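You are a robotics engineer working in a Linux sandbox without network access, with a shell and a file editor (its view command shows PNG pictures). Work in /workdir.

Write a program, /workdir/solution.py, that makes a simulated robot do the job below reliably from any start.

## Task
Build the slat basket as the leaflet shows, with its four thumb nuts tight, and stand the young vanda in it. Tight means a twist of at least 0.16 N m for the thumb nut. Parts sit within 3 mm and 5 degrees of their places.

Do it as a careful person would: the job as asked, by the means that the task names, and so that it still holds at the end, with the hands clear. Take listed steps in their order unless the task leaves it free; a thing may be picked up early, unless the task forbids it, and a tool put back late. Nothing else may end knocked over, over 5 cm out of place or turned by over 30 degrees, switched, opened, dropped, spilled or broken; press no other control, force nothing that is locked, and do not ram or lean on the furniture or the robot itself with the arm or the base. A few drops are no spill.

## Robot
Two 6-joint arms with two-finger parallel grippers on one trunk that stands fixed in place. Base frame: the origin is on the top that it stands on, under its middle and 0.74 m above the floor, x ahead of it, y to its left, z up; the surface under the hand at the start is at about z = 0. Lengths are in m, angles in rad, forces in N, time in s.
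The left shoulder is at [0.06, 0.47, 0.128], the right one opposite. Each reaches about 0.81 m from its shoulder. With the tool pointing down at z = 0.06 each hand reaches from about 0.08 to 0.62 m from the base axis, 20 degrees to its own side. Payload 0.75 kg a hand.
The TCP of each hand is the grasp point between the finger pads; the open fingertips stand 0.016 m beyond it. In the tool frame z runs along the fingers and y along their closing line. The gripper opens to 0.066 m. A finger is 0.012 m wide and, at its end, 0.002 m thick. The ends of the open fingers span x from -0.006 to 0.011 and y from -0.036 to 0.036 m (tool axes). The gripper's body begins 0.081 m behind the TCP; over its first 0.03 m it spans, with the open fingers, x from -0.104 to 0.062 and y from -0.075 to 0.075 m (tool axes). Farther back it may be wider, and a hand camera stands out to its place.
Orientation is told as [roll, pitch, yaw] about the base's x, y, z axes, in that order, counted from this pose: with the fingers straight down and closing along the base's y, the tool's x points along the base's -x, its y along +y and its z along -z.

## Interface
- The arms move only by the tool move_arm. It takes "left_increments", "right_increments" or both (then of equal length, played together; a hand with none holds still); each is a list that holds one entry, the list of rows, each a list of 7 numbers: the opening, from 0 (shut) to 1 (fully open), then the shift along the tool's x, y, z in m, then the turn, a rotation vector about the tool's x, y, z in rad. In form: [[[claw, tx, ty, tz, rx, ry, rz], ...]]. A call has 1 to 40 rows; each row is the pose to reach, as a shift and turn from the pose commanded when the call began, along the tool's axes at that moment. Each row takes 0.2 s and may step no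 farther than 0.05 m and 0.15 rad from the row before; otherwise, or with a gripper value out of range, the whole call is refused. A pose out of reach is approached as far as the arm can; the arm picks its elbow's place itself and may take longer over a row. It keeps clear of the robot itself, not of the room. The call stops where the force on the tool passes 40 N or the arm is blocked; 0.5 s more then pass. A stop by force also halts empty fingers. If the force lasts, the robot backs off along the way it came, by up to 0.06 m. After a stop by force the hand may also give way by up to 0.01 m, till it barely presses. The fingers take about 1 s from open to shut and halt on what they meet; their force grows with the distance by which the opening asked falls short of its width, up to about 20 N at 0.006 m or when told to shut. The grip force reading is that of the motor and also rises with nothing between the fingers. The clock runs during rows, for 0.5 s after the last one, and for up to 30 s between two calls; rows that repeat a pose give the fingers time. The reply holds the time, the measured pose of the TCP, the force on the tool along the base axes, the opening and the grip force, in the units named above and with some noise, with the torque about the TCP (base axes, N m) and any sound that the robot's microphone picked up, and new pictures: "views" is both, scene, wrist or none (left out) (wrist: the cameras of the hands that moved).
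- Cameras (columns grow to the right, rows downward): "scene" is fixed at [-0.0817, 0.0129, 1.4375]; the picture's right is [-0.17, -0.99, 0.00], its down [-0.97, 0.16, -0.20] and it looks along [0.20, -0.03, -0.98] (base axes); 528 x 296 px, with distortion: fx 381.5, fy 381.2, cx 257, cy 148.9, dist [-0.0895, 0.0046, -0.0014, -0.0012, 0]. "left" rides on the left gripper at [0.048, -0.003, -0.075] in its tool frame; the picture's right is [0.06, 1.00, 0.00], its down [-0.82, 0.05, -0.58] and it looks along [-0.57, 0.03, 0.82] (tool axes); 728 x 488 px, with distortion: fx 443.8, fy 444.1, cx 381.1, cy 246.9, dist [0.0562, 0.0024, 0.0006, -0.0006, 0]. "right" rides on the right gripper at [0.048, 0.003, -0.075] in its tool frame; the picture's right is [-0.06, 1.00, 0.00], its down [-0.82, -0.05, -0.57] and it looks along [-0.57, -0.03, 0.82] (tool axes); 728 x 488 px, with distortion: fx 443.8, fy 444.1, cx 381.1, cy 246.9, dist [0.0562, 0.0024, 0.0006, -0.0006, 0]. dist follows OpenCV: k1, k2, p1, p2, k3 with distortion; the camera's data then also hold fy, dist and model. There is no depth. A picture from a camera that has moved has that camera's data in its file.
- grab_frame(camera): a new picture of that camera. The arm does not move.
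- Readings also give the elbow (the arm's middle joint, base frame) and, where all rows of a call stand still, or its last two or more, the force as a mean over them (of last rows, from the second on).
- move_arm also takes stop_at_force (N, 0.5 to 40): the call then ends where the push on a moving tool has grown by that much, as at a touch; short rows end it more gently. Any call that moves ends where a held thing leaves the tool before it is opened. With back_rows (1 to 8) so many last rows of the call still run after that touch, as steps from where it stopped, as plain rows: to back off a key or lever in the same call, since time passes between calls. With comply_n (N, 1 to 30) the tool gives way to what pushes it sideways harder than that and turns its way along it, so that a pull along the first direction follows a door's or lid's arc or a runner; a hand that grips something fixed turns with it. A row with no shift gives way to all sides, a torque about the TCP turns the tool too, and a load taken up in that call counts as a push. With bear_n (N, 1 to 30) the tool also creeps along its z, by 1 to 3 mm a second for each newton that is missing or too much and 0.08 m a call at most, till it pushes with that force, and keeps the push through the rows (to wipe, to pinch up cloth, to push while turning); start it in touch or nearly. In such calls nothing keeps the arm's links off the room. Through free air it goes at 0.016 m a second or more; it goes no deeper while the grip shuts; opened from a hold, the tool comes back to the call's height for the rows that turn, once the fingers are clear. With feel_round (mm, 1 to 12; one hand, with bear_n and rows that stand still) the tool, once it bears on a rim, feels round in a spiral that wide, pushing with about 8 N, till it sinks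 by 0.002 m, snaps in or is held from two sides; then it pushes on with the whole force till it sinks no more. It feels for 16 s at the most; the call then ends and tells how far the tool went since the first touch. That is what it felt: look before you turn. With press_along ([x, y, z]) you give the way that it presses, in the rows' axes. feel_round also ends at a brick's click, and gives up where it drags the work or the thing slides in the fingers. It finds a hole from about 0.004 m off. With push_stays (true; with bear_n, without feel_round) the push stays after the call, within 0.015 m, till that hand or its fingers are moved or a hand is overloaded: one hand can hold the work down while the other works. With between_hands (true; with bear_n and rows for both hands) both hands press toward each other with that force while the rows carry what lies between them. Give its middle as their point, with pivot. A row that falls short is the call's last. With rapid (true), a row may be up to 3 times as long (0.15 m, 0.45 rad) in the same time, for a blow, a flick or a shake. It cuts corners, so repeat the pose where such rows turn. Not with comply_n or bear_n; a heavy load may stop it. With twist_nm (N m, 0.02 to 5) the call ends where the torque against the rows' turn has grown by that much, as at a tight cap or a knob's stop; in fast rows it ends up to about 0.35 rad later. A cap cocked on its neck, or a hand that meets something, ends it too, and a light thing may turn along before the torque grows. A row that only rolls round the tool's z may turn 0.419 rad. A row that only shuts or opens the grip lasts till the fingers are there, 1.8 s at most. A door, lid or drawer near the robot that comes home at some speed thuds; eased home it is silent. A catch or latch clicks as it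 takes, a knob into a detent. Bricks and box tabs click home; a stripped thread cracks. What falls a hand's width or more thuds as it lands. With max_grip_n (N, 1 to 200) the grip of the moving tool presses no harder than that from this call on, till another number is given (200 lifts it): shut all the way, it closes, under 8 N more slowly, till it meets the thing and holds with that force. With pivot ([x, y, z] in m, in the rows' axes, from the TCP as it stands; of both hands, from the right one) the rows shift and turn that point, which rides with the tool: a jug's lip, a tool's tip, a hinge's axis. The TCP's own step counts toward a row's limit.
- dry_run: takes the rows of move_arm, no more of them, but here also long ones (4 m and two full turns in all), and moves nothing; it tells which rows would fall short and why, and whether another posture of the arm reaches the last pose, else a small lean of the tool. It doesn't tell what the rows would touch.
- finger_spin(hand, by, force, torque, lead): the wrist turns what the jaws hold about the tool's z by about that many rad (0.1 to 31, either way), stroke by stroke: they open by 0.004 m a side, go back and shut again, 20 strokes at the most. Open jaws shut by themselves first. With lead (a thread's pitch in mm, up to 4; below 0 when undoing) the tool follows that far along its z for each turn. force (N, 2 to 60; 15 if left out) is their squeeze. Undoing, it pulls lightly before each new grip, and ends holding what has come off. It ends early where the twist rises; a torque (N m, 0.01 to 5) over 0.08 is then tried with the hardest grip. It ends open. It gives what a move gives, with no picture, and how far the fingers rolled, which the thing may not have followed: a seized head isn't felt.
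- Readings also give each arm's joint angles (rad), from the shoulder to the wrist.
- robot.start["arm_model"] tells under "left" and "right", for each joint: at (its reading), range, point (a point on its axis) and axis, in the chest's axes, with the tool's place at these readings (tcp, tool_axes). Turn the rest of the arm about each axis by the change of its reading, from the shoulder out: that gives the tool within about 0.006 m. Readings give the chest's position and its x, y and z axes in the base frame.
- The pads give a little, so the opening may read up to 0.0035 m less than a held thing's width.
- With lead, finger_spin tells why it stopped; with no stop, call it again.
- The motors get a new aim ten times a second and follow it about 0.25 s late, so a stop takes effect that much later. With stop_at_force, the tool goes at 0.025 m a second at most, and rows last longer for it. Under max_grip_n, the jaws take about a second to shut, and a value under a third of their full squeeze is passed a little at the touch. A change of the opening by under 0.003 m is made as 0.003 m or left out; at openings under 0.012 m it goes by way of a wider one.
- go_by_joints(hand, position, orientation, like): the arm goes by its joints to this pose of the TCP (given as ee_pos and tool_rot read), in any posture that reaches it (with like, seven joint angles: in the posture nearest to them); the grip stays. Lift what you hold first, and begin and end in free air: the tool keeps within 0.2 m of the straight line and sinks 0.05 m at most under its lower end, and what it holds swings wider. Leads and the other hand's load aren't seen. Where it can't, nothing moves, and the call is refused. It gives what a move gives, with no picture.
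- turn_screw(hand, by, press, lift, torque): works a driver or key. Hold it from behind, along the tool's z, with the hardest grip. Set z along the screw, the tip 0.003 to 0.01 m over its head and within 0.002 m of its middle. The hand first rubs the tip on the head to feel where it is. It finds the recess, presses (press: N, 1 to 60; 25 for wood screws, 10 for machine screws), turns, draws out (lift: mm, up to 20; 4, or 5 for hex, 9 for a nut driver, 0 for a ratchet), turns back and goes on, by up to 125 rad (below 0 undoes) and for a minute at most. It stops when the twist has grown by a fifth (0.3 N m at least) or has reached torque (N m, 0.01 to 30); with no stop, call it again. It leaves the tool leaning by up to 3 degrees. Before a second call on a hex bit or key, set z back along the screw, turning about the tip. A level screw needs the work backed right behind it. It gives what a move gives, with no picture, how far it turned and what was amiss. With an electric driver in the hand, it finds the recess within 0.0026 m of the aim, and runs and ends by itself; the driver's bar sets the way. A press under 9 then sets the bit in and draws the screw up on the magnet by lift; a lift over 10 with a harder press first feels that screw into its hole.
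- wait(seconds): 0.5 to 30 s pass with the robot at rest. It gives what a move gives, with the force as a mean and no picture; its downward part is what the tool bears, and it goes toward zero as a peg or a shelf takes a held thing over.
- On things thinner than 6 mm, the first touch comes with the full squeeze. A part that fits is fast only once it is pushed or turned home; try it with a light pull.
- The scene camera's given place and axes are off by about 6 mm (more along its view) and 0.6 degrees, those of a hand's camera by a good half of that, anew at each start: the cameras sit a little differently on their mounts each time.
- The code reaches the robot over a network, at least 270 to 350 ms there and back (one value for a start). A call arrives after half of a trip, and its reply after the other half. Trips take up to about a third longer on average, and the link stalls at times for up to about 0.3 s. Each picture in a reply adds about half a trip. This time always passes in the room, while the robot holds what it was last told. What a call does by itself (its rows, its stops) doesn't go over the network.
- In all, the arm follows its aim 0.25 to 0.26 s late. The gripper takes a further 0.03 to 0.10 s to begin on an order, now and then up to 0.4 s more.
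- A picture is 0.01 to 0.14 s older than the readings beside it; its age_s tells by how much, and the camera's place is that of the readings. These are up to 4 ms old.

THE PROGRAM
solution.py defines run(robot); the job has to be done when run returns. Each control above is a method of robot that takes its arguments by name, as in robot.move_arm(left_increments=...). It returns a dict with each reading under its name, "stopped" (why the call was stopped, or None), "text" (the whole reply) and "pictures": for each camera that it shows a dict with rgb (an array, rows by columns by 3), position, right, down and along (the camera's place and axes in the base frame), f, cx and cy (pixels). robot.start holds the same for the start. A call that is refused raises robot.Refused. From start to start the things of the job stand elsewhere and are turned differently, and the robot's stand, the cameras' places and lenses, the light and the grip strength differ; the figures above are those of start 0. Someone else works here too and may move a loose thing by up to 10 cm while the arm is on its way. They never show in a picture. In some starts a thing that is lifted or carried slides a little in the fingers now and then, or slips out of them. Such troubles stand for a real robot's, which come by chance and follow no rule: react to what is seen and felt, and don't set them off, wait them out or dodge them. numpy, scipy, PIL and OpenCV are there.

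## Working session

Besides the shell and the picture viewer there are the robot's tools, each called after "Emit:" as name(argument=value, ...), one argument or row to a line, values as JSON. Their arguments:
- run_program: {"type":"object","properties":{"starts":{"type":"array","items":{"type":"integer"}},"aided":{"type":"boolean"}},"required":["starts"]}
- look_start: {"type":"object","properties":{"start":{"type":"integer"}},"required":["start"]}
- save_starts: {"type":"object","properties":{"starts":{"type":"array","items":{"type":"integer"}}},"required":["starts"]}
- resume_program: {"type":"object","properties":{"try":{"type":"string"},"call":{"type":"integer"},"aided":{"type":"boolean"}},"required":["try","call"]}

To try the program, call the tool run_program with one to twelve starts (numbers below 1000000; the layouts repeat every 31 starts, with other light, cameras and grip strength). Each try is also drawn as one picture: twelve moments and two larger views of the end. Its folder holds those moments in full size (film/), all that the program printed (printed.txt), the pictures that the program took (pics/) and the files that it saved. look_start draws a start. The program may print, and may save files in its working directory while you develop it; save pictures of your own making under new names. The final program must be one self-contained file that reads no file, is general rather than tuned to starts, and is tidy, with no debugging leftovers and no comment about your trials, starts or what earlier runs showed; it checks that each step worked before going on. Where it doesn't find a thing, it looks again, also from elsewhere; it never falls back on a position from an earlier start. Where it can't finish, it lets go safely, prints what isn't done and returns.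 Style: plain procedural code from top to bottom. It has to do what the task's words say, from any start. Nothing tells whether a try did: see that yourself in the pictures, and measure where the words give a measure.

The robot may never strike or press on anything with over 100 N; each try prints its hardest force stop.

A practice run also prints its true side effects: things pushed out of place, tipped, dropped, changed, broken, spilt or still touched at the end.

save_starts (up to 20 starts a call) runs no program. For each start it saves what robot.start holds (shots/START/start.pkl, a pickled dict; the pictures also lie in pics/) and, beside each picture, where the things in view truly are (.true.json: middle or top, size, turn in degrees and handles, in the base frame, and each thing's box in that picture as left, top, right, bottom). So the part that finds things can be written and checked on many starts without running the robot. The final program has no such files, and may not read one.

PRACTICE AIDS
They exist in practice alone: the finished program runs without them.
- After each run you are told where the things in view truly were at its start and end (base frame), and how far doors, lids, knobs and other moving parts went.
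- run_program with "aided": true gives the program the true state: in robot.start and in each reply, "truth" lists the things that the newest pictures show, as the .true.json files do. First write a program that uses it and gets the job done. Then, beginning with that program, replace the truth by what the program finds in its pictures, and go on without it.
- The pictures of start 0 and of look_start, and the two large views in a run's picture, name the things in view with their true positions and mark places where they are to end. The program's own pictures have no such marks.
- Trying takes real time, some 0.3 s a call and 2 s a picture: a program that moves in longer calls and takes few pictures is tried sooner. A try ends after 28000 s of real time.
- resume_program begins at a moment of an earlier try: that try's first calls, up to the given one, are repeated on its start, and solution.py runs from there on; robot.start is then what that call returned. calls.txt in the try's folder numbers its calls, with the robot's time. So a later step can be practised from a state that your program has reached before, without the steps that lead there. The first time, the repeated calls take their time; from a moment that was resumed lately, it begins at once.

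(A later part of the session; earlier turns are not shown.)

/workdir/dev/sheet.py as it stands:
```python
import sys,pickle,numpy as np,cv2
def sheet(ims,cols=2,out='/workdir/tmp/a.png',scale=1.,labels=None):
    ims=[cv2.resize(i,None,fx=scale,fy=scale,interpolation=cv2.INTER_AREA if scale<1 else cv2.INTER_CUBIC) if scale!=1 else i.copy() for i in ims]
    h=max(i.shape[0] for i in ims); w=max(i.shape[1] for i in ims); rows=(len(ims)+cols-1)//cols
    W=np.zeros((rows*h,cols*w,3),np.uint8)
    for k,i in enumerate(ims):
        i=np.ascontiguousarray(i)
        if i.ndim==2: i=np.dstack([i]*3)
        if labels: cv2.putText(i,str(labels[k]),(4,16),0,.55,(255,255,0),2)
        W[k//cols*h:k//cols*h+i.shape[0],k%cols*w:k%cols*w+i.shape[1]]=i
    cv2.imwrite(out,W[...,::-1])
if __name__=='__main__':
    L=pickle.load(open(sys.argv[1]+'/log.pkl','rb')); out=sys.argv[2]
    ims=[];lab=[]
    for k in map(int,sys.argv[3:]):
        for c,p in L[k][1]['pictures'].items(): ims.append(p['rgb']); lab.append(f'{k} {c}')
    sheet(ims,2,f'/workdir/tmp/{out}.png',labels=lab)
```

Emit:
run_program(
  starts=[0,2],
)

```text
start 0: the program ran to its end; ended at 63 s after 48 calls; force stops 0; side effects: none; picture: runs/006_start0/film.png
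truly, at the start (base frame, m): dark slat middle [0.456, -0.209, 0.007], turned -1.0 degrees; dark slat middle [0.429, -0.162, 0.007], turned -1.0 degrees; pale slat middle [0.45, 0.315, 0.007], turned 154.0 degrees; pale slat middle [0.275, 0.216, 0.007], turned 0.0 degrees; pale slat middle [0.337, -0.1, 0.007], turned -16.0 degrees; pale slat middle [0.263, -0.154, 0.007], turned -1.0 degrees; dark slat middle [0.447, 0.196, 0.007], turned -7.0 degrees; dark slat middle [0.221, 0.398, 0.007], turned -175.0 degrees; pale slat middle [0.107, 0.175, 0.007], turned 157.0 degrees; pale slat middle [0.23, -0.295, 0.007], turned 178.0 degrees; pale slat middle [0.214, -0.197, 0.007], turned -3.0 degrees; pale slat middle [0.24, 0.256, 0.007], turned 1.0 degrees; hanger strap middle [0.288, 0.316, 0.03], turned -8.0 degrees; hanger strap middle [0.262, -0.249, 0.03], turned 175.0 degrees; young vanda middle [0.295, -0.412, 0.1], turned -68.0 degrees; thumb nut middle [0.375, 0.144, 0.006], turned -80.0 degrees
truly, at the end (base frame, m): dark slat middle [0.456, -0.209, 0.007], turned -1.0 degrees; dark slat middle [0.429, -0.162, 0.007], turned -1.0 degrees; pale slat middle [0.45, 0.315, 0.007], turned 154.0 degrees; pale slat middle [0.275, 0.216, 0.007], turned 0.0 degrees; pale slat middle [0.337, -0.1, 0.007], turned -16.0 degrees; pale slat middle [0.263, -0.154, 0.007], turned -1.0 degrees; dark slat middle [0.447, 0.196, 0.007], turned -7.0 degrees; dark slat middle [0.221, 0.398, 0.007], turned -175.0 degrees; pale slat middle [0.107, 0.175, 0.007], turned 157.0 degrees; pale slat middle [0.23, -0.295, 0.007], turned 178.0 degrees; pale slat middle [0.214, -0.197, 0.007], turned -3.0 degrees; pale slat middle [0.24, 0.256, 0.007], turned 1.0 degrees; hanger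 strap middle [0.288, 0.316, 0.03], turned -8.0 degrees; hanger strap middle [0.262, -0.249, 0.03], turned 175.0 degrees; young vanda middle [0.295, -0.412, 0.1], turned -68.0 degrees; thumb nut middle [0.375, 0.144, 0.006], turned -80.0 degrees
, -1.4] 26.4
step [-4.  4. -4. -4. -4. -4.] 1 0 25.7 [-3.7 -7.7 -9.1 -2.7 -7.9 -3.5] [ -2.2  -5.3 -13.3  -2.2  -1.3  -4.3] [-6.3, 9.6, -3.4] 27.5
step [ 30. -30. -30. -30.  30. -30.] 1 0 26.7 [ -2.3 -35.7  -6.2  -1.2  -4.5  -6.4] [  4.4 -24.1 -17.1  -4.9   5.5  -3.4] [1.0, -1.5, -4.9] 28.8
step [ 0. -0.  0.  0.  0.  0.] 1 0 27.8 [ -2.6 -35.7  -3.5   0.4  -6.   -6.6] [  4.1 -23.  -16.5  -4.6   5.1  -3.6] [0.5, -1.4, -5.2] 30.4
step [-30.  30.  30.  30. -30.  30.] 1 2 29.2 [-7.2 -8.6  7.7  4.5 -9.4 -2.3] [ 0.7 -2.8 -0.5  6.4 -3.4  3.4] [-0.2, -1.4, 4.4] 31.8
step [ 0. -0.  0.  0.  0.  0.] 1 0 30.2 [-6.4 -9.1  7.5  2.8 -9.8 -1.4] [ 0.8 -2.4 -2.   6.4 -2.2  3.5] [0.0, -0.9, 3.4] 32.8
step [ 30. -30. -30. -30.  30. -30.] 5 0 32.1 [  0.  -31.8 -15.7   0.9   5.1  -4.3] [  1.5 -27.4 -13.1   2.    3.2  -5.3] [1.4, -1.8, -5.2] 34.8
step [ 0. -0.  0.  0.  0.  0.] 1 0 33.1 [  0.8 -29.9 -14.8   0.6   4.6  -2.5] [  2.2 -26.1 -13.3   1.    3.8  -4.7] [1.2, -2.7, -2.7] 36.5
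step [-30.  30.  30.  30. -30.  30.] 5 2 35.4 [-4.2 -4.4  0.2  3.4 -4.4 -2.2] [-0.5  0.  -3.7  2.6 -0.6  1.8] [0.8, -0.8, 3.7] 38.3
step [ 0. -0.  0.  0.  0.  0.] 1 0 36.4 [-4.2 -3.9 -1.5  3.4 -3.1 -2.3] [ 0.5 -0.3 -4.4  0.9 -0.7  2.7] [0.4, -1.1, 2.3] 39.2
{'stopped': None, 'text': 'left hand would fall short: row 1 (row 1: the arm is stretched; short by 0.246 m and 0.0 rad; no clear posture reaches the last pose from here)', 'left hand would fall short': 'row 1 (row 1: the arm is stretched; short by 0.246 m and 0.0 rad; no clear posture reaches the last pose from here)', 'pictures': {}}
{'stopped': None, 'text': 'every row is in reach', 'every row is in reach': '', 'pictures': {}}
31 GO right [ 0.2 -0.1  0.3] err [ 0.2  0.3 -1.1] [-0. -0.  0.] F [-0.8, 1.5, 2.5] w 0.066 41.6 None 4.7
32 GO left [0.2 0.2 0.1] err [ 0.6  1.4 -8.8] [ 0.  0. -0.] F [5.3, -9.1, 0.7] w 0.026 43.6 None 2.0
34 GO left [0.2 0.2 0.1] err [-0.9  1.2 -8.2] [0. 0. 0.] F [1.0, -2.0, -2.8] w 0.026 46.7 None 3.0
36 GO left [0.2 0.2 0.1] err [-0.9  1.2 -7.9] [0. 0. 0.] F [1.9, -3.4, -0.7] w 0.026 49.8 None 2.9
38 GO left [0.2 0.2 0.1] err [-1.1  1.  -7.5] [0. 0. 0.] F [1.3, -2.0, -2.0] w 0.026 53.0 None 2.8
40 GO left [0.2 0.2 0.1] err [-1.   1.7 -7.2] [0. 0. 0.] F [2.1, -1.8, -0.9] w 0.026 56.1 None 2.7
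42 GO left [0.2 0.2 0.1] err [-2.7  0.6 -7.1] [ 0.  -0.   1.4] F [0.9, -0.5, -0.2] w 0.026 59.4 None 3.1
44 GO left [0.2 0.2 0.1] err [-2.7  0.4 -6.9] [ 0.  -0.   1.4] F [1.7, -3.5, -0.2] w 0.026 62.5 None 2.6
end 1798347585.7155328

start 2: the program ran to its end; ended at 67 s after 48 calls; force stops 0; side effects: none; picture: runs/006_start2/film.png
truly, at the start (base frame, m): dark slat middle [0.27, -0.413, 0.007], turned 31.0 degrees; dark slat middle [0.477, -0.018, 0.007], turned -89.0 degrees; pale slat middle [0.384, 0.281, 0.007], turned 86.0 degrees; pale slat middle [0.252, 0.066, 0.007], turned -88.0 degrees; pale slat middle [0.451, -0.338, 0.007], turned -76.0 degrees; pale slat middle [0.156, -0.08, 0.007], turned 4.0 degrees; dark slat middle [0.441, 0.16, 0.007], turned -12.0 degrees; dark slat middle [0.443, 0.088, 0.007], turned 2.0 degrees; pale slat middle [0.255, 0.359, 0.007], turned -156.0 degrees; pale slat middle [0.402, -0.207, 0.007], turned 178.0 degrees; pale slat middle [0.284, -0.148, 0.007], turned -12.0 degrees; pale slat middle [0.528, 0.324, 0.007], turned 2.0 degrees; hanger strap middle [0.278, 0.264, 0.03], turned 0.0 degrees; hanger strap middle [0.246, -0.264, 0.03], turned -3.0 degrees; young vanda middle [0.536, -0.375, 0.1], turned 96.0 degrees; thumb nut middle [0.484, 0.232, 0.006], turned 58.0 degrees
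truly, at the end (base frame, m): dark slat middle [0.477, -0.018, 0.007], turned -89.0 degrees; pale slat middle [0.384, 0.281, 0.007], turned 86.0 degrees; pale slat middle [0.252, 0.066, 0.007], turned -88.0 degrees; pale slat middle [0.451, -0.338, 0.007], turned -76.0 degrees; pale slat middle [0.156, -0.08, 0.007], turned 4.0 degrees; dark slat middle [0.441, 0.16, 0.007], turned -12.0 degrees; dark slat middle [0.443, 0.088, 0.007], turned 2.0 degrees; pale slat middle [0.255, 0.359, 0.007], turned -156.0 degrees; pale slat middle [0.402, -0.207, 0.007], turned 178.0 degrees; pale slat middle [0.284, -0.148, 0.007], turned -12.0 degrees; pale slat middle [0.528, 0.324, 0.007], turned 2.0 degrees; hanger strap middle [0.278, 0.264, 0.03], turned 0.0 degrees; hanger strap middle [0.246, -0.264, 0.03], turned -3.0 degrees; young vanda middle [0.536, -0.375, 0.1], turned 96.0 degrees; thumb nut middle [0.484, 0.232, 0.006], turned 58.0 degrees; thumb nut middle [0.163, 0.135, 0.006], turned 78.0 degrees
.0] 25.8
step [-4.  4. -4. -4. -4. -4.] 1 0 27.2 [ -2.6  -5.1 -15.7  -3.7  -2.3  -0.3] [ -2.2  -7.6 -12.9  -3.   -5.8   1.7] [-6.4, 7.8, -1.7] 27.0
step [ 30. -30. -30. -30.  30. -30.] 1 0 28.4 [  1.3 -31.6 -12.9  -3.5   1.4  -6.9] [  4.4 -26.  -10.1  -2.5  -1.7  -4.8] [0.1, 0.1, -6.0] 28.5
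step [ 0. -0.  0.  0.  0.  0.] 1 0 29.7 [  0.6 -29.9 -13.8  -2.5   2.5  -7.6] [  4.1 -24.8  -9.4  -3.5  -1.7  -1.2] [0.7, -1.3, -5.6] 30.4
step [-30.  30.  30.  30. -30.  30.] 1 2 31.2 [ 1.1 -9.9  9.   2.6 -8.3  4.1] [-2.  -4.5  1.6  0.8 -2.4  1.1] [0.7, -2.1, 5.1] 31.7
step [ 0. -0.  0.  0.  0.  0.] 1 0 32.3 [  0.8 -10.    8.2   3.2  -8.2   3.8] [-2.5 -5.5  1.9  1.9 -3.4  0.7] [1.9, -1.3, 2.6] 32.7
step [ 30. -30. -30. -30.  30. -30.] 5 0 34.3 [  5.2 -31.3  -9.7  -4.6  -0.4  -4. ] [  2.2 -27.7  -9.9  -2.6  -3.7  -5.1] [4.2, -5.5, -0.6] 34.2
step [ 0. -0.  0.  0.  0.  0.] 1 0 35.3 [  4.3 -28.4  -9.3  -3.1   1.   -5.9] [  2.4 -27.3  -9.1  -3.1  -4.   -1.9] [3.9, -6.6, -1.0] 35.8
step [-30.  30.  30.  30. -30.  30.] 5 2 37.6 [-3.3 -5.  -2.5  1.8 -2.1  3.6] [-4.4 -4.6  5.1  3.8 -2.9  1.1] [1.2, -1.8, 3.7] 37.9
step [ 0. -0.  0.  0.  0.  0.] 1 0 38.7 [-3.7 -6.  -2.1  2.9 -3.2  3.2] [-4.4 -4.6  4.4  3.8 -2.2  1.1] [0.9, -2.6, 3.6] 39.0
{'stopped': None, 'text': 'left hand would fall short: row 1 (row 1: the arm is stretched; short by 0.246 m and 0.0 rad; no clear posture reaches the last pose from here)', 'left hand would fall short': 'row 1 (row 1: the arm is stretched; short by 0.246 m and 0.0 rad; no clear posture reaches the last pose from here)', 'pictures': {}}
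{'stopped': None, 'text': 'every row is in reach', 'every row is in reach': '', 'pictures': {}}
31 GO right [ 0.2 -0.1  0.3] err [ 0.4 -0.1 -1.7] [-0. -0. -0.] F [-0.2, 0.2, 2.8] w 0.066 44.0 None 4.1
32 GO left [0.2 0.2 0.1] err [ 1.7  0.6 -8.1] [ 0.  0. -0.] F [6.4, -9.1, 1.8] w 0.026 46.1 None 2.0
34 GO left [0.2 0.2 0.1] err [ 0.   1.  -8.3] [0. 0. 0.] F [4.6, -7.6, 0.5] w 0.026 49.4 None 2.8
36 GO left [0.2 0.2 0.1] err [-0.5  1.1 -8.2] [0. 0. 0.] F [4.3, -3.2, 0.1] w 0.026 52.6 None 2.2
38 GO left [0.2 0.2 0.1] err [-0.9  1.4 -7.9] [0. 0. 0.] F [2.4, -4.2, 0.1] w 0.026 55.9 None 2.5
40 GO left [0.2 0.2 0.1] err [-0.9  1.6 -7.8] [0. 0. 0.] F [2.7, -5.3, 0.0] w 0.026 59.2 None 2.5
42 GO left [0.2 0.2 0.1] err [-2.1  0.7 -7.8] [ 0.  -0.   1.4] F [3.4, -5.5, 1.3] w 0.026 62.6 None 2.7
44 GO left [0.2 0.2 0.1] err [-2.2  0.6 -7.7] [ 0.  -0.   1.4] F [2.8, -3.2, 0.4] w 0.026 65.9 None 2.2
end 1798347584.1150591
```

```bash
cd /workdir; sed -n 2,22p runs/006_start0/printed.txt; grep -E "^(sync|wait|step|start)" runs/006_start0/printed.txt; grep -E "^(sync|wait|step|start)" runs/006_start2/printed.txt; python3 dev/sheet.py runs/006_start0 a 33 35 37 39 41 43
```

```text
t: 1.0
left_ee_pos: [0.308, 0.1023, 0.1848]
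left_tool_rot: [0.017, 0.012, -0.01]
left_force: [-3.1, 5.2, -0.3]
left_moment: [0.22, 0.13, 0.01]
left_grip_width: 0.066
left_gripper_force: 0.0
left_joint angles: [0.977, 0.309, 0.0, 1.299, 0.0, 1.555, 0.967]
left_elbow: [0.1431, 0.347, 0.3961]
right_ee_pos: [0.3271, -0.1327, 0.2205]
right_tool_rot: [-0.014, 0.009, 0.004]
right_force: [0.8, 0.9, -1.1]
right_moment: [0.05, -0.09, 0.0]
right_grip_width: 0.066
right_gripper_force: 0.1
right_joint angles: [0.902, 0.258, 0.0, 1.255, 0.0, 1.646, 0.897]
right_elbow: [0.1431, -0.365, 0.4029]
chest position: [-0.0, -0.0002, 0.128]
chest axes: [[1.0, 0.0, 0.0], [0.0, 1.0, 0.0], [0.0, 0.0, 1.0]]
t: 2.2
left_ee_pos: [0.3082, 0.102, 0.1844]
start 1798347509.8729818
sync 2.2 [ -0.8  -5.1 -11.2   0.   -3.1   8.2] [  1.9 -24.9   0.4  -0.3   5.6   6. ] [-2.1, 5.2, -0.6] 2.0
wait 4.0 [ -0.8  -5.6 -10.8   0.   -3.    8.3] [  2.2 -24.8  -1.7  -1.    4.9   4.2] [-3.5, 3.8, 0.0] 3.6
step [ 60. -60.  60.  60.  60.  60.] 3 0 5.5 [  3.4 -32.2   3.2   2.1   2.4   2. ] [  0.8 -24.4   0.4   1.    3.3  -3.1] [7.0, -11.1, 1.3] 4.9
step [ 0. -0.  0.  0.  0.  0.] 1 0 6.6 [  3.4 -32.1   3.9   1.4  -1.2   2. ] [  0.6 -24.2   0.   -0.4   1.7  -3.4] [6.5, -10.5, 2.0] 6.5
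step [ 0. -0.  0.  0.  0.  0.] 1 0 7.6 [  3.3 -31.    3.7   1.4  -2.    1.8] [  0.6 -24.2  -0.1  -0.    0.9  -4.3] [5.7, -10.0, 1.5] 7.4
step [-60.  60. -60. -60. -60. -60.] 3 0 9.0 [ -0.9  -2.9 -18.6  -2.8  -8.2   1.4] [ -2.4  -1.5 -21.5  -3.3  -3.2  -7.6] [-5.9, 8.3, -3.5] 8.5
step [ 0. -0.  0.  0.  0.  0.] 1 0 10.1 [ -0.5  -2.5 -18.5  -0.9  -2.6   1.7] [ -2.8  -3.1 -17.4  -2.5  -2.9  -7.9] [-4.4, 3.9, -0.5] 9.4
step [ 0. -0.  0.  0.  0.  0.] 1 0 11.1 [ -0.2  -2.4 -18.6  -1.5  -1.7   2. ] [ -2.8  -3.9 -16.1  -2.5  -3.5  -8. ] [-3.2, 4.2, -0.3] 10.4
step [ 4. -4.  4.  4.  4.  4.] 1 0 12.1 [  3.7  -6.2 -14.6  -0.3   2.6   5.9] [  1.2  -7.2 -12.7   0.4   2.1  -4. ] [-4.7, 8.6, -4.5] 12.0
step [ 4. -4.  4.  4.  4.  4.] 1 0 13.2 [  0.5 -10.7  -9.9   3.6   6.4   3.7] [  3.4 -10.9 -10.4   1.3   6.9  -0.2] [-0.3, 0.1, -1.6] 13.3
step [ 4. -4.  4.  4.  4.  4.] 1 0 14.2 [  1.8 -14.5  -6.4   3.7  -1.5   5.3] [  0.5 -15.   -6.1   4.5   2.1   1.9] [-0.4, 1.5, -2.3] 14.4
step [ 4. -4.  4.  4.  4.  4.] 1 0 15.2 [  2.8 -17.5  -6.3   3.4   2.7   7.5] [  4.3 -18.2  -9.    0.7   5.5   3. ] [4.4, -6.5, 2.0] 15.4
step [ 4. -4.  4.  4.  4.  4.] 1 0 16.2 [  2.7 -21.8  -6.    0.6   6.4   7.7] [  4.1 -21.7  -7.1   1.7   6.1   2.6] [6.3, -9.3, 2.3] 16.4
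step [ 4. -4.  4.  4.  4.  4.] 1 0 17.3 [  2.3 -25.6  -4.6   2.4   6.7   6.5] [  1.7 -22.4  -4.9   5.4   8.7   0.1] [6.5, -10.8, 3.1] 17.8
step [ 4. -4.  4.  4.  4.  4.] 1 0 18.3 [  3.1 -29.9  -1.6   2.2  -0.6  -0.3] [  0.1 -24.3  -4.4   6.1   9.2  -3.7] [4.2, -7.8, -1.2] 19.0
step [-4.  4. -4. -4. -4. -4.] 1 0 19.4 [ -1.4 -24.5  -7.3  -0.7  -2.4  -4.8] [ -4.  -19.1  -9.6   2.1   5.2  -7.8] [2.8, -6.3, 1.0] 19.9
step [-4.  4. -4. -4. -4. -4.] 1 0 20.4 [ -0.1 -19.9 -10.9  -4.9  -6.8  -3.6] [ -3.1 -15.5 -11.   -1.7  -1.   -7. ] [-2.1, 1.6, -3.1] 21.2
step [-4.  4. -4. -4. -4. -4.] 1 0 21.4 [ -1.2 -16.3 -14.5  -2.7  -1.3   3. ] [ -3.7 -12.2 -12.3  -0.1  -6.3  -6.9] [-2.1, 1.5, -2.8] 22.1
step [-4.  4. -4. -4. -4. -4.] 1 0 22.6 [  0.1 -12.2 -12.   -2.9  -4.8   1. ] [-2.2 -7.8 -9.9 -2.  -8.3 -3.5] [-1.6, 2.8, -1.4] 23.8
step [-4.  4. -4. -4. -4. -4.] 1 0 23.6 [ -3.3  -8.8 -15.2  -0.   -3.1  -4.7] [ -3.9  -4.9 -10.9  -2.5  -4.1  -4.9] [-3.1, 3.5, -1.4] 25.3
step [-4.  4. -4. -4. -4. -4.] 1 0 24.6 [ -1.6  -7.8 -11.3   0.6  -4.4  -3.3] [ -1.4  -6.3 -10.5  -6.4  -7.2  -4.4] [-3.6, 6.0, -1.4] 26.4
step [-4.  4. -4. -4. -4. -4.] 1 0 25.7 [-3.7 -7.7 -9.1 -2.7 -7.9 -3.5] [ -2.2  -5.3 -13.3  -2.2  -1.3  -4.3] [-6.3, 9.6, -3.4] 27.5
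step [ 30. -30. -30. -30.  30. -30.] 1 0 26.7 [ -2.3 -35.7  -6.2  -1.2  -4.5  -6.4] [  4.4 -24.1 -17.1  -4.9   5.5  -3.4] [1.0, -1.5, -4.9] 28.8
step [ 0. -0.  0.  0.  0.  0.] 1 0 27.8 [ -2.6 -35.7  -3.5   0.4  -6.   -6.6] [  4.1 -23.  -16.5  -4.6   5.1  -3.6] [0.5, -1.4, -5.2] 30.4
step [-30.  30.  30.  30. -30.  30.] 1 2 29.2 [-7.2 -8.6  7.7  4.5 -9.4 -2.3] [ 0.7 -2.8 -0.5  6.4 -3.4  3.4] [-0.2, -1.4, 4.4] 31.8
step [ 0. -0.  0.  0.  0.  0.] 1 0 30.2 [-6.4 -9.1  7.5  2.8 -9.8 -1.4] [ 0.8 -2.4 -2.   6.4 -2.2  3.5] [0.0, -0.9, 3.4] 32.8
step [ 30. -30. -30. -30.  30. -30.] 5 0 32.1 [  0.  -31.8 -15.7   0.9   5.1  -4.3] [  1.5 -27.4 -13.1   2.    3.2  -5.3] [1.4, -1.8, -5.2] 34.8
step [ 0. -0.  0.  0.  0.  0.] 1 0 33.1 [  0.8 -29.9 -14.8   0.6   4.6  -2.5] [  2.2 -26.1 -13.3   1.    3.8  -4.7] [1.2, -2.7, -2.7] 36.5
step [-30.  30.  30.  30. -30.  30.] 5 2 35.4 [-4.2 -4.4  0.2  3.4 -4.4 -2.2] [-0.5  0.  -3.7  2.6 -0.6  1.8] [0.8, -0.8, 3.7] 38.3
step [ 0. -0.  0.  0.  0.  0.] 1 0 36.4 [-4.2 -3.9 -1.5  3.4 -3.1 -2.3] [ 0.5 -0.3 -4.4  0.9 -0.7  2.7] [0.4, -1.1, 2.3] 39.2
start 1798347510.5229256
sync 2.4 [ 1.6 -5.5 -0.1 -1.  -3.5  1.6] [ -1.2 -25.8   3.3   0.5   4.2   2. ] [0.7, -1.5, 4.0] 2.3
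wait 4.3 [ 1.3 -5.7 -1.5 -0.5 -2.8  1.3] [ -1.3 -25.1   0.4   1.2   3.3   3. ] [0.6, -0.8, 3.8] 3.6
step [ 60. -60.  60.  60.  60.  60.] 3 0 6.0 [  0.3 -27.2  -4.6   4.8   6.   -2. ] [  2.5 -16.7  -6.5  -0.    4.8   1.4] [7.0, -10.9, 2.0] 5.2
step [ 0. -0.  0.  0.  0.  0.] 1 0 7.0 [  0.2 -24.6  -8.    2.9   8.1  -2. ] [  1.2 -16.9  -6.6   0.8   3.5   0.2] [6.9, -10.8, 2.0] 6.6
step [ 0. -0.  0.  0.  0.  0.] 1 0 8.1 [  0.3 -23.8  -8.9   2.9   8.2  -2. ] [  1.2 -16.2  -7.5   0.8   3.6   0.2] [6.2, -10.0, 1.5] 7.3
step [-60.  60. -60. -60. -60. -60.] 3 0 9.6 [  0.2  -6.5 -18.6  -7.3  -5.1  -1.3] [ -1.3   0.9 -22.4  -2.2   1.6  -4.4] [-5.7, 8.9, -2.6] 8.5
step [ 0. -0.  0.  0.  0.  0.] 1 0 10.7 [ -0.1  -6.6 -17.2  -4.   -4.3  -1.8] [ -1.   -0.5 -20.7  -2.2   1.3  -4.1] [-5.9, 7.6, -2.1] 9.6
step [ 0. -0.  0.  0.  0.  0.] 1 0 11.8 [ -0.7  -6.7 -16.5  -2.4  -3.6  -2.5] [ -0.8   0.5 -21.2  -2.4   3.   -4. ] [-5.3, 7.9, -1.5] 10.6
step [ 4. -4.  4.  4.  4.  4.] 1 0 12.9 [  2.1 -10.8 -12.1   0.5   1.6   2.4] [  2.8  -5.1 -15.6   1.    2.1  -1.4] [0.3, 1.6, 0.6] 12.2
step [ 4. -4.  4.  4.  4.  4.] 1 0 14.0 [  2.2 -15.9  -7.2   5.5   4.2   2.5] [  0.9 -10.2 -11.3   3.2   5.8  -1.5] [-1.9, 2.3, -1.2] 13.0
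step [ 4. -4.  4.  4.  4.  4.] 1 0 15.1 [  3.5 -18.6  -4.8  -0.2   6.8   6.1] [ -0.  -14.9  -5.8   7.    3.3  -2.4] [5.2, -7.9, 1.6] 14.0
step [ 4. -4.  4.  4.  4.  4.] 1 0 16.1 [  2.2 -23.5  -7.7   3.6   7.9   5. ] [  0.2 -17.   -3.9   2.8   7.5  -2. ] [5.1, -8.5, 0.4] 14.9
step [ 4. -4.  4.  4.  4.  4.] 1 0 17.2 [  2.6 -26.6  -4.8   0.1   1.4   3.8] [  1.2 -21.8  -1.5   4.1   4.4   1.8] [4.3, -6.9, 1.0] 15.8
step [ 4. -4.  4.  4.  4.  4.] 1 0 18.3 [  1.8 -29.2  -4.3   4.9   5.9   3.1] [  3.8 -20.   -3.9  -0.9   6.4   1.5] [8.4, -11.9, 2.4] 17.4
step [ 4. -4.  4.  4.  4.  4.] 1 0 19.6 [  2.7 -27.5  -4.3   2.6   6.7   4.1] [  1.8 -18.8  -4.3   3.2   2.9   1.5] [7.2, -11.8, 1.9] 18.7
step [-4.  4. -4. -4. -4. -4.] 1 0 20.7 [ -1.1 -22.9  -9.2  -1.4   3.    0.4] [ -1.1 -14.4  -7.8  -0.   -7.2  -1.2] [2.5, -5.1, -0.6] 19.7
step [-4.  4. -4. -4. -4. -4.] 1 0 21.8 [ -5.1 -19.6 -11.6  -0.1  -0.8  -3.9] [ -1.4  -9.9 -12.4  -3.   -8.6  -1.5] [1.1, -1.7, -1.2] 20.7
step [-4.  4. -4. -4. -4. -4.] 1 0 22.9 [ -3.2 -14.7 -12.9  -5.7  -3.8  -2.1] [ -2.9  -5.4 -16.    2.   -5.   -4.1] [-5.1, 7.2, -4.3] 22.0
step [-4.  4. -4. -4. -4. -4.] 1 0 23.9 [ -3.9 -11.6 -13.6  -4.6  -1.3  -1. ] [ -3.1  -3.9 -16.   -2.   -6.   -2.3] [-2.0, 1.2, -0.4] 23.5
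step [-4.  4. -4. -4. -4. -4.] 1 0 25.0 [ -3.   -7.8 -12.7  -3.7  -4.5   0.6] [ -2.8  -4.7 -17.3  -2.5  -3.8  -1.7] [-5.8, 8.8, -3.4] 24.7
step [-4.  4. -4. -4. -4. -4.] 1 0 26.1 [ -3.2  -7.1 -12.8  -4.5  -4.8   1.2] [ -1.7  -4.4 -17.6  -2.5  -4.5  -0.2] [-7.4, 9.3, -3.0] 25.8
step [-4.  4. -4. -4. -4. -4.] 1 0 27.2 [ -2.6  -5.1 -15.7  -3.7  -2.3  -0.3] [ -2.2  -7.6 -12.9  -3.   -5.8   1.7] [-6.4, 7.8, -1.7] 27.0
step [ 30. -30. -30. -30.  30. -30.] 1 0 28.4 [  1.3 -31.6 -12.9  -3.5   1.4  -6.9] [  4.4 -26.  -10.1  -2.5  -1.7  -4.8] [0.1, 0.1, -6.0] 28.5
step [ 0. -0.  0.  0.  0.  0.] 1 0 29.7 [  0.6 -29.9 -13.8  -2.5   2.5  -7.6] [  4.1 -24.8  -9.4  -3.5  -1.7  -1.2] [0.7, -1.3, -5.6] 30.4
step [-30.  30.  30.  30. -30.  30.] 1 2 31.2 [ 1.1 -9.9  9.   2.6 -8.3  4.1] [-2.  -4.5  1.6  0.8 -2.4  1.1] [0.7, -2.1, 5.1] 31.7
step [ 0. -0.  0.  0.  0.  0.] 1 0 32.3 [  0.8 -10.    8.2   3.2  -8.2   3.8] [-2.5 -5.5  1.9  1.9 -3.4  0.7] [1.9, -1.3, 2.6] 32.7
step [ 30. -30. -30. -30.  30. -30.] 5 0 34.3 [  5.2 -31.3  -9.7  -4.6  -0.4  -4. ] [  2.2 -27.7  -9.9  -2.6  -3.7  -5.1] [4.2, -5.5, -0.6] 34.2
step [ 0. -0.  0.  0.  0.  0.] 1 0 35.3 [  4.3 -28.4  -9.3  -3.1   1.   -5.9] [  2.4 -27.3  -9.1  -3.1  -4.   -1.9] [3.9, -6.6, -1.0] 35.8
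step [-30.  30.  30.  30. -30.  30.] 5 2 37.6 [-3.3 -5.  -2.5  1.8 -2.1  3.6] [-4.4 -4.6  5.1  3.8 -2.9  1.1] [1.2, -1.8, 3.7] 37.9
step [ 0. -0.  0.  0.  0.  0.] 1 0 38.7 [-3.7 -6.  -2.1  2.9 -3.2  3.2] [-4.4 -4.6  4.4  3.8 -2.2  1.1] [0.9, -2.6, 3.6] 39.0
```

View /workdir/tmp/a.png

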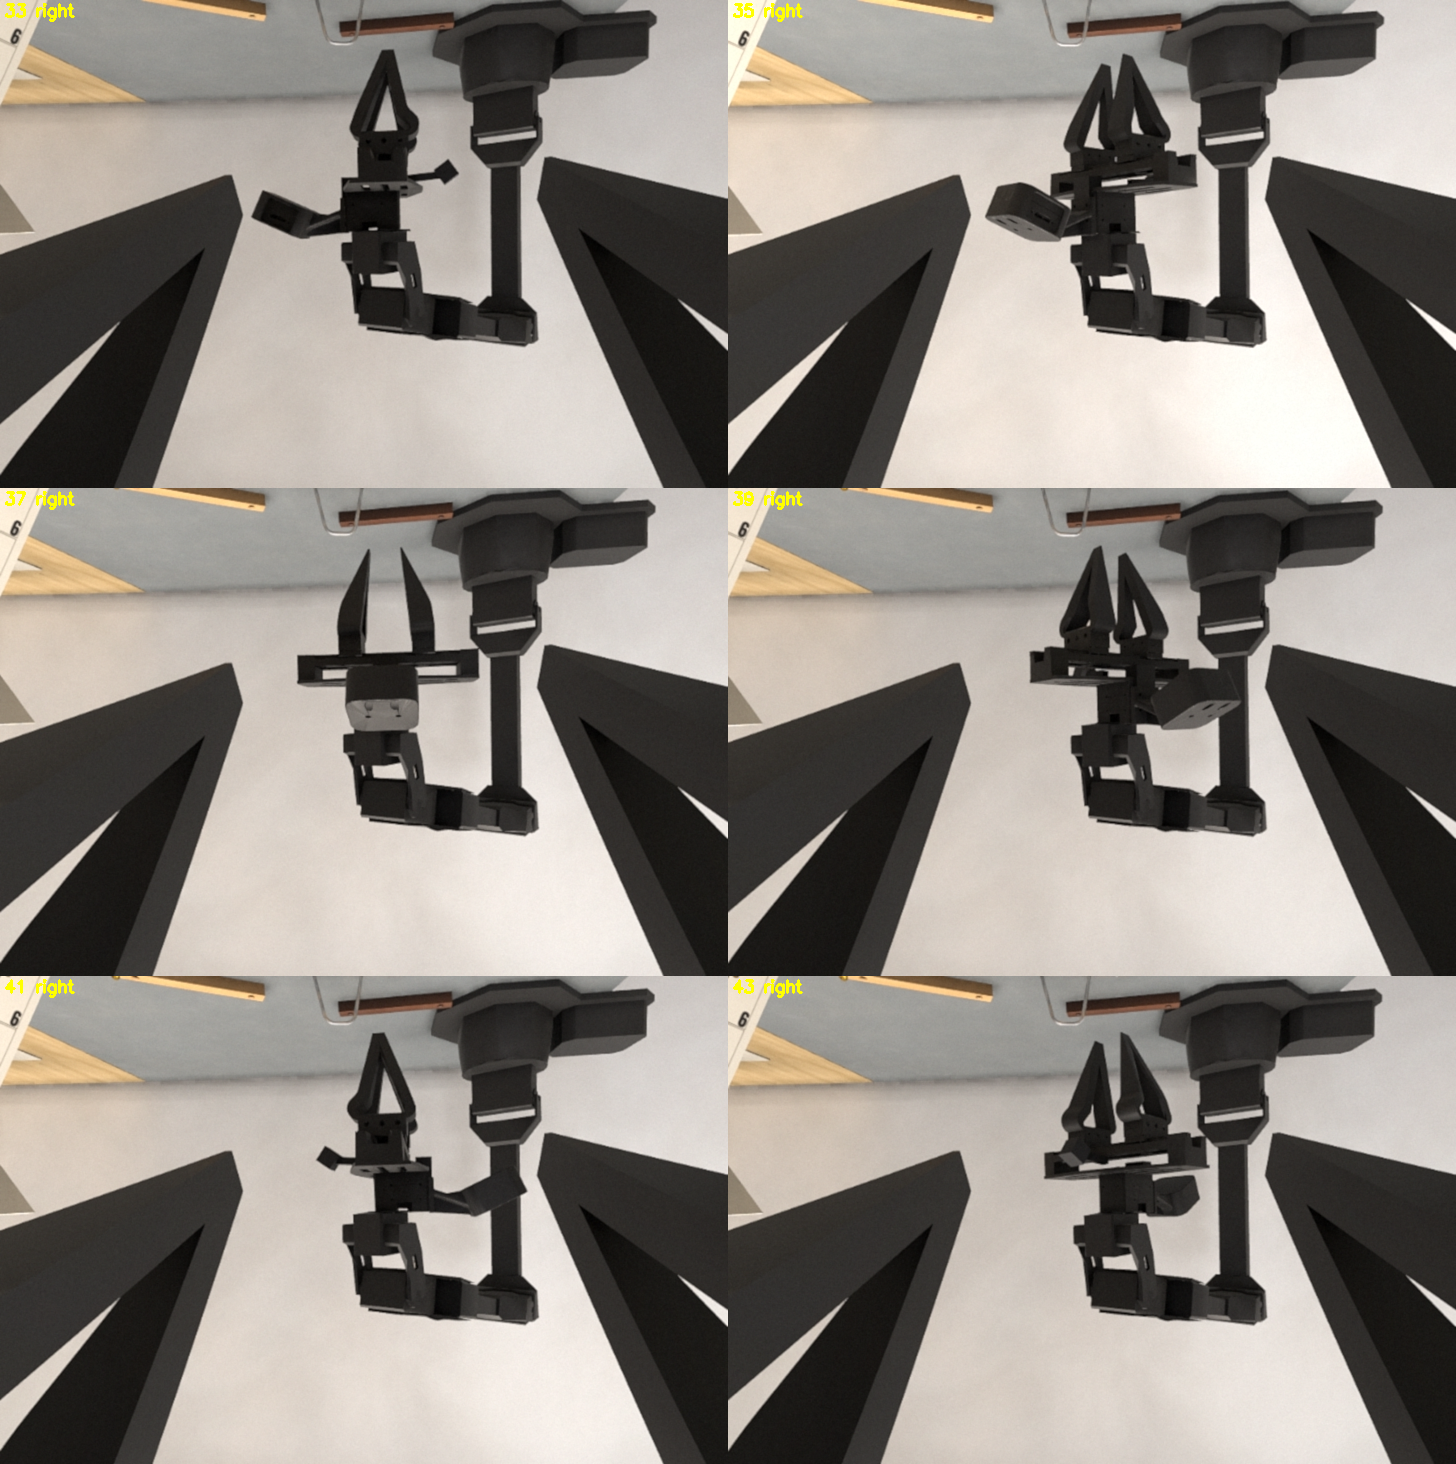

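```bash
cd /workdir; ls; ls dev tmp runs; cat dev/geo.py; cat dev/kin.py; cat dev/ex.py; cat solution.py
```

```text
dev
pics
runs
shots
solution.py
start0
tmp
dev:
__pycache__
edge.py
ex.py
geo.py
kin.py
sheet.py

runs:
003_start1
004_start0
005_start0
006_start0
006_start2

tmp:
Ts.pkl
a.png
b.png
ba.py
c.png
d.png
e.png
k.py
k2.py
k3.py
lay.py
t.py
import numpy as np, cv2, pickle
from scipy.spatial.transform import Rotation as Rot
R0=np.diag([-1.,1,-1])
def rot(rpy): return Rot.from_euler('xyz',rpy).as_matrix()@R0
def T_(R,p):
    T=np.eye(4); T[:3,:3]=R; T[:3,3]=p; return T
def inv(T): return T_(T[:3,:3].T,-T[:3,:3].T@T[:3,3])
def ap(T,P): return np.asarray(P)@T[:3,:3].T+T[:3,3]
def rv(v): return cv2.Rodrigues(np.asarray(v,float))[0]
def logR(R): return Rot.from_matrix(R).as_rotvec()
def Tz(x,y,z,a): return T_(rv([0,0,a]),[x,y,z])
def camT(p):
    R=np.array([p['right'],p['down'],p['along']]).T; u,_,v=np.linalg.svd(R); return T_(u@v,p['position'])
def Kof(p): return np.array([[p['f'],0,p['cx']],[0,p['fy'],p['cy']],[0,0,1.]])
def projc(p,P):
    P=np.asarray(P); x=P[...,0]/P[...,2]; y=P[...,1]/P[...,2]; k1,k2,p1,p2,k3=p['dist']; r=x*x+y*y
    s=1+r*(k1+r*(k2+r*k3))
    return np.stack([p['f']*(x*s+2*p1*x*y+p2*(r+2*x*x))+p['cx'],p['fy']*(y*s+p1*(r+2*y*y)+2*p2*x*y)+p['cy']],-1)
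def proj(p,P,T=None): return projc(p,ap(inv(camT(p) if T is None else T),P))
def rays(p,uv):
    q=cv2.undistortPoints(np.asarray(uv,float).reshape(-1,1,2),Kof(p),np.array(p['dist'],float)).reshape(-1,2)
    return np.c_[q,np.ones(len(q))]
def onplane(p,uv,z,T=None):
    T=camT(p) if T is None else T; d=rays(p,uv)@T[:3,:3].T
    return T[:3,3]+d*((z-T[2,3])/d[:,2])[:,None]
def load(run): return pickle.load(open(f'/workdir/runs/{run}/log.pkl','rb'))
from geo import *
AX=np.array([[0,0,-1.],[0,1,0],[0,1,0],[0,0,1],[0,1,0],[0,0,1]])
class Arm:
    def __init__(s,m,chest):
        k=[0,1,3,4,5,6]; s.at=np.array(m['at'])[k]; s.pt=np.array(m['point'])[k]+chest; s.ax=np.array(m['axis'])[k]; s.ax/=np.linalg.norm(s.ax,axis=1)[:,None]
        u,_,v=np.linalg.svd(np.array(m['tool_axes']).T); s.T0=T_(u@v,np.array(m['tcp'])+chest); s.rng=np.array(m['range'])[k]
    def fk(s,q,jac=False):
        T=np.eye(4); A=[];P=[]
        for a,p,d in zip(s.ax,s.pt,q-s.at):
            A.append(T[:3,:3]@a); P.append(ap(T,p)); R=rv(a*d); T=T@T_(R,p-R@p)
        T=T@s.T0
        if not jac: return T
        A=np.array(A); return T,np.vstack([np.cross(A,T[:3,3]-np.array(P)).T,A.T]),A,np.array(P)
def q_of(r,h): return np.array(r[h+'_joint angles'])[[0,1,3,4,5,6]]
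def T_of(r,h): return T_(rot(r[h+'_tool_rot']),r[h+'_ee_pos'])
def ik(arm,T,q,it=30):
    q=q.copy()
    for _ in range(it):
        Tq,J,_,_=arm.fk(q,True); e=np.r_[T[:3,3]-Tq[:3,3],logR(T[:3,:3]@Tq[:3,:3].T)]
        if np.abs(e).max()<1e-7: break
        d=J.T@np.linalg.solve(J@J.T+1e-6*np.eye(6),e); q+=d*min(1,.4/np.abs(d).max())
    return q
# exploration helpers
import pickle, time, numpy as np
from scipy.spatial.transform import Rotation as Rot
R0=np.diag([-1.,1,-1])
def rot(rpy): return Rot.from_euler('xyz',rpy).as_matrix()@R0
class Ex:
    def __init__(s,robot):
        s.robot=robot; s.log=[]; r=robot.start
        s.cmd={h:(np.array(r[h+'_ee_pos']),rot(r[h+'_tool_rot'])) for h in('left','right')}
        s.g={h:1. for h in s.cmd}
        s.rec('start',r)
    def rec(s,tag,r):
        s.r=r; s.log.append((tag,r)); return r
    def save(s): pickle.dump(s.log,open('log.pkl','wb'))
    def rows(s,h,p,rpy,g,step=.03,hold=0):
        p0,Ra=s.cmd[h]; R=rot(rpy) if len(np.shape(rpy))==1 else rpy
        d=Ra.T@(np.array(p)-p0); w=Rot.from_matrix(Ra.T@R).as_rotvec()
        n=int(max(np.linalg.norm(d)/step,np.linalg.norm(w)/.12))+1
        s.cmd[h]=(np.array(p,float),R)
        return [[g,*(d*min(k,n)/n),*(w*min(k,n)/n)] for k in range(1,n+1+hold)]
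    def go(s,h,p,rpy,g=None,views=None,step=.03,hold=0,**kw):
        if g is not None: s.g[h]=g
        kw[h+'_increments']=[s.rows(h,p,rpy,s.g[h],step,hold)]
        if views: kw['views']=views
        t=time.time()
        r=s.robot.move_arm(**kw)
        e=Rot.from_matrix(rot(r[h+'_tool_rot'])@s.cmd[h][1].T).as_rotvec()
        print(len(s.log),'GO',h,np.round(p,4),'err',np.round((np.array(r[h+'_ee_pos'])-p)*1000,1),np.round(e,3),'F',r[h+'_force'],'w',r[h+'_grip_width'],r['t'],r['stopped'],round(time.time()-t,1),flush=True)
        return s.rec((h,np.array(p),s.cmd[h][1],s.g[h]),r)
    def grab(s,c): return s.rec(('grab',c),s.robot.grab_frame(camera=c))
import sys; sys.path.insert(0,'/workdir/dev')
from ex import *
from kin import Arm, ik, q_of, T_of, T_, inv, logR
np.set_printoptions(suppress=True,linewidth=200,precision=1)
def run(robot):
    t0=time.time(); print('start',t0)
    e=Ex(robot); V='wrist'; r=robot.start
    arm={h:Arm(r['arm_model'][h],np.array([0,0,.128])) for h in('left','right')}
    P={'left':[.31,.1,.19],'right':[.25,-.15,.26]}
    qc={}
    for h in P:
        r=e.rec('gbj',robot.go_by_joints(hand=h,position=P[h],orientation=[0,0,0])); print(r['text'])
        e.cmd[h]=(np.array(P[h]),rot([0,0,0])); qc[h]=ik(arm[h],T_(rot([0,0,0]),P[h]),q_of(r,h))
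    def rep(tag,r):
        print(tag,r['t'],*[(qc[h]-ik(arm[h],T_of(r,h),qc[h]))*1000 for h in P],r['left_force'],round(time.time()-t0,1),flush=True)
    def step(dq,n=1,hold=0):
        kw={}
        for h in P:
            T0=arm[h].fk(qc[h]); rows=[]
            for k in range(1,n+hold+1):
                D=inv(T0)@arm[h].fk(qc[h]+dq*min(k,n)/n); rows.append([1.,*D[:3,3],*logR(D[:3,:3])])
            qc[h]=qc[h]+dq; kw[h+'_increments']=[rows]
        r=e.rec(('step',dq,n,hold,dict(qc)),robot.move_arm(**kw)); rep(f'step {dq*1000} {n} {hold}',r)
    rep('sync',r)
    r=robot.wait(seconds=1); rep('wait',r)
    u=np.array([1,-1,1,1,1,1.]); v=np.array([1,-1,-1,-1,1,-1.])
    step(u*.06,3); step(0*u); step(0*u); step(-u*.06,3); step(0*u); step(0*u)
    for k in range(7): step(u*.004)
    for k in range(7): step(-u*.004)
    step(v*.03,1,0); step(0*u); step(-v*.03,1,2); step(0*u); step(v*.03,5,0); step(0*u); step(-v*.03,5,2); step(0*u)
    print(robot.dry_run(left_increments=[[[1,-.4,0,0,0,0,0]]]))
    print(robot.dry_run(left_increments=[[[1,.01,0,0,0,0,0]]]))
    for h in P:
        T=arm[h].fk(qc[h]); e.cmd[h]=(T[:3,3],T[:3,:3])
    L,H='left','right'
    e.go(H,[.24,-.13,.26],[0,-1.0,1.57],hold=2)
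    for yaw in(0,-.78,-1.57,-2.3,-3.1,.78,1.57):
        e.go(L,[.24,.17,.15],[0,0,yaw],g=.4,hold=2); e.grab(H)
    print('end',time.time())
    e.save()
```

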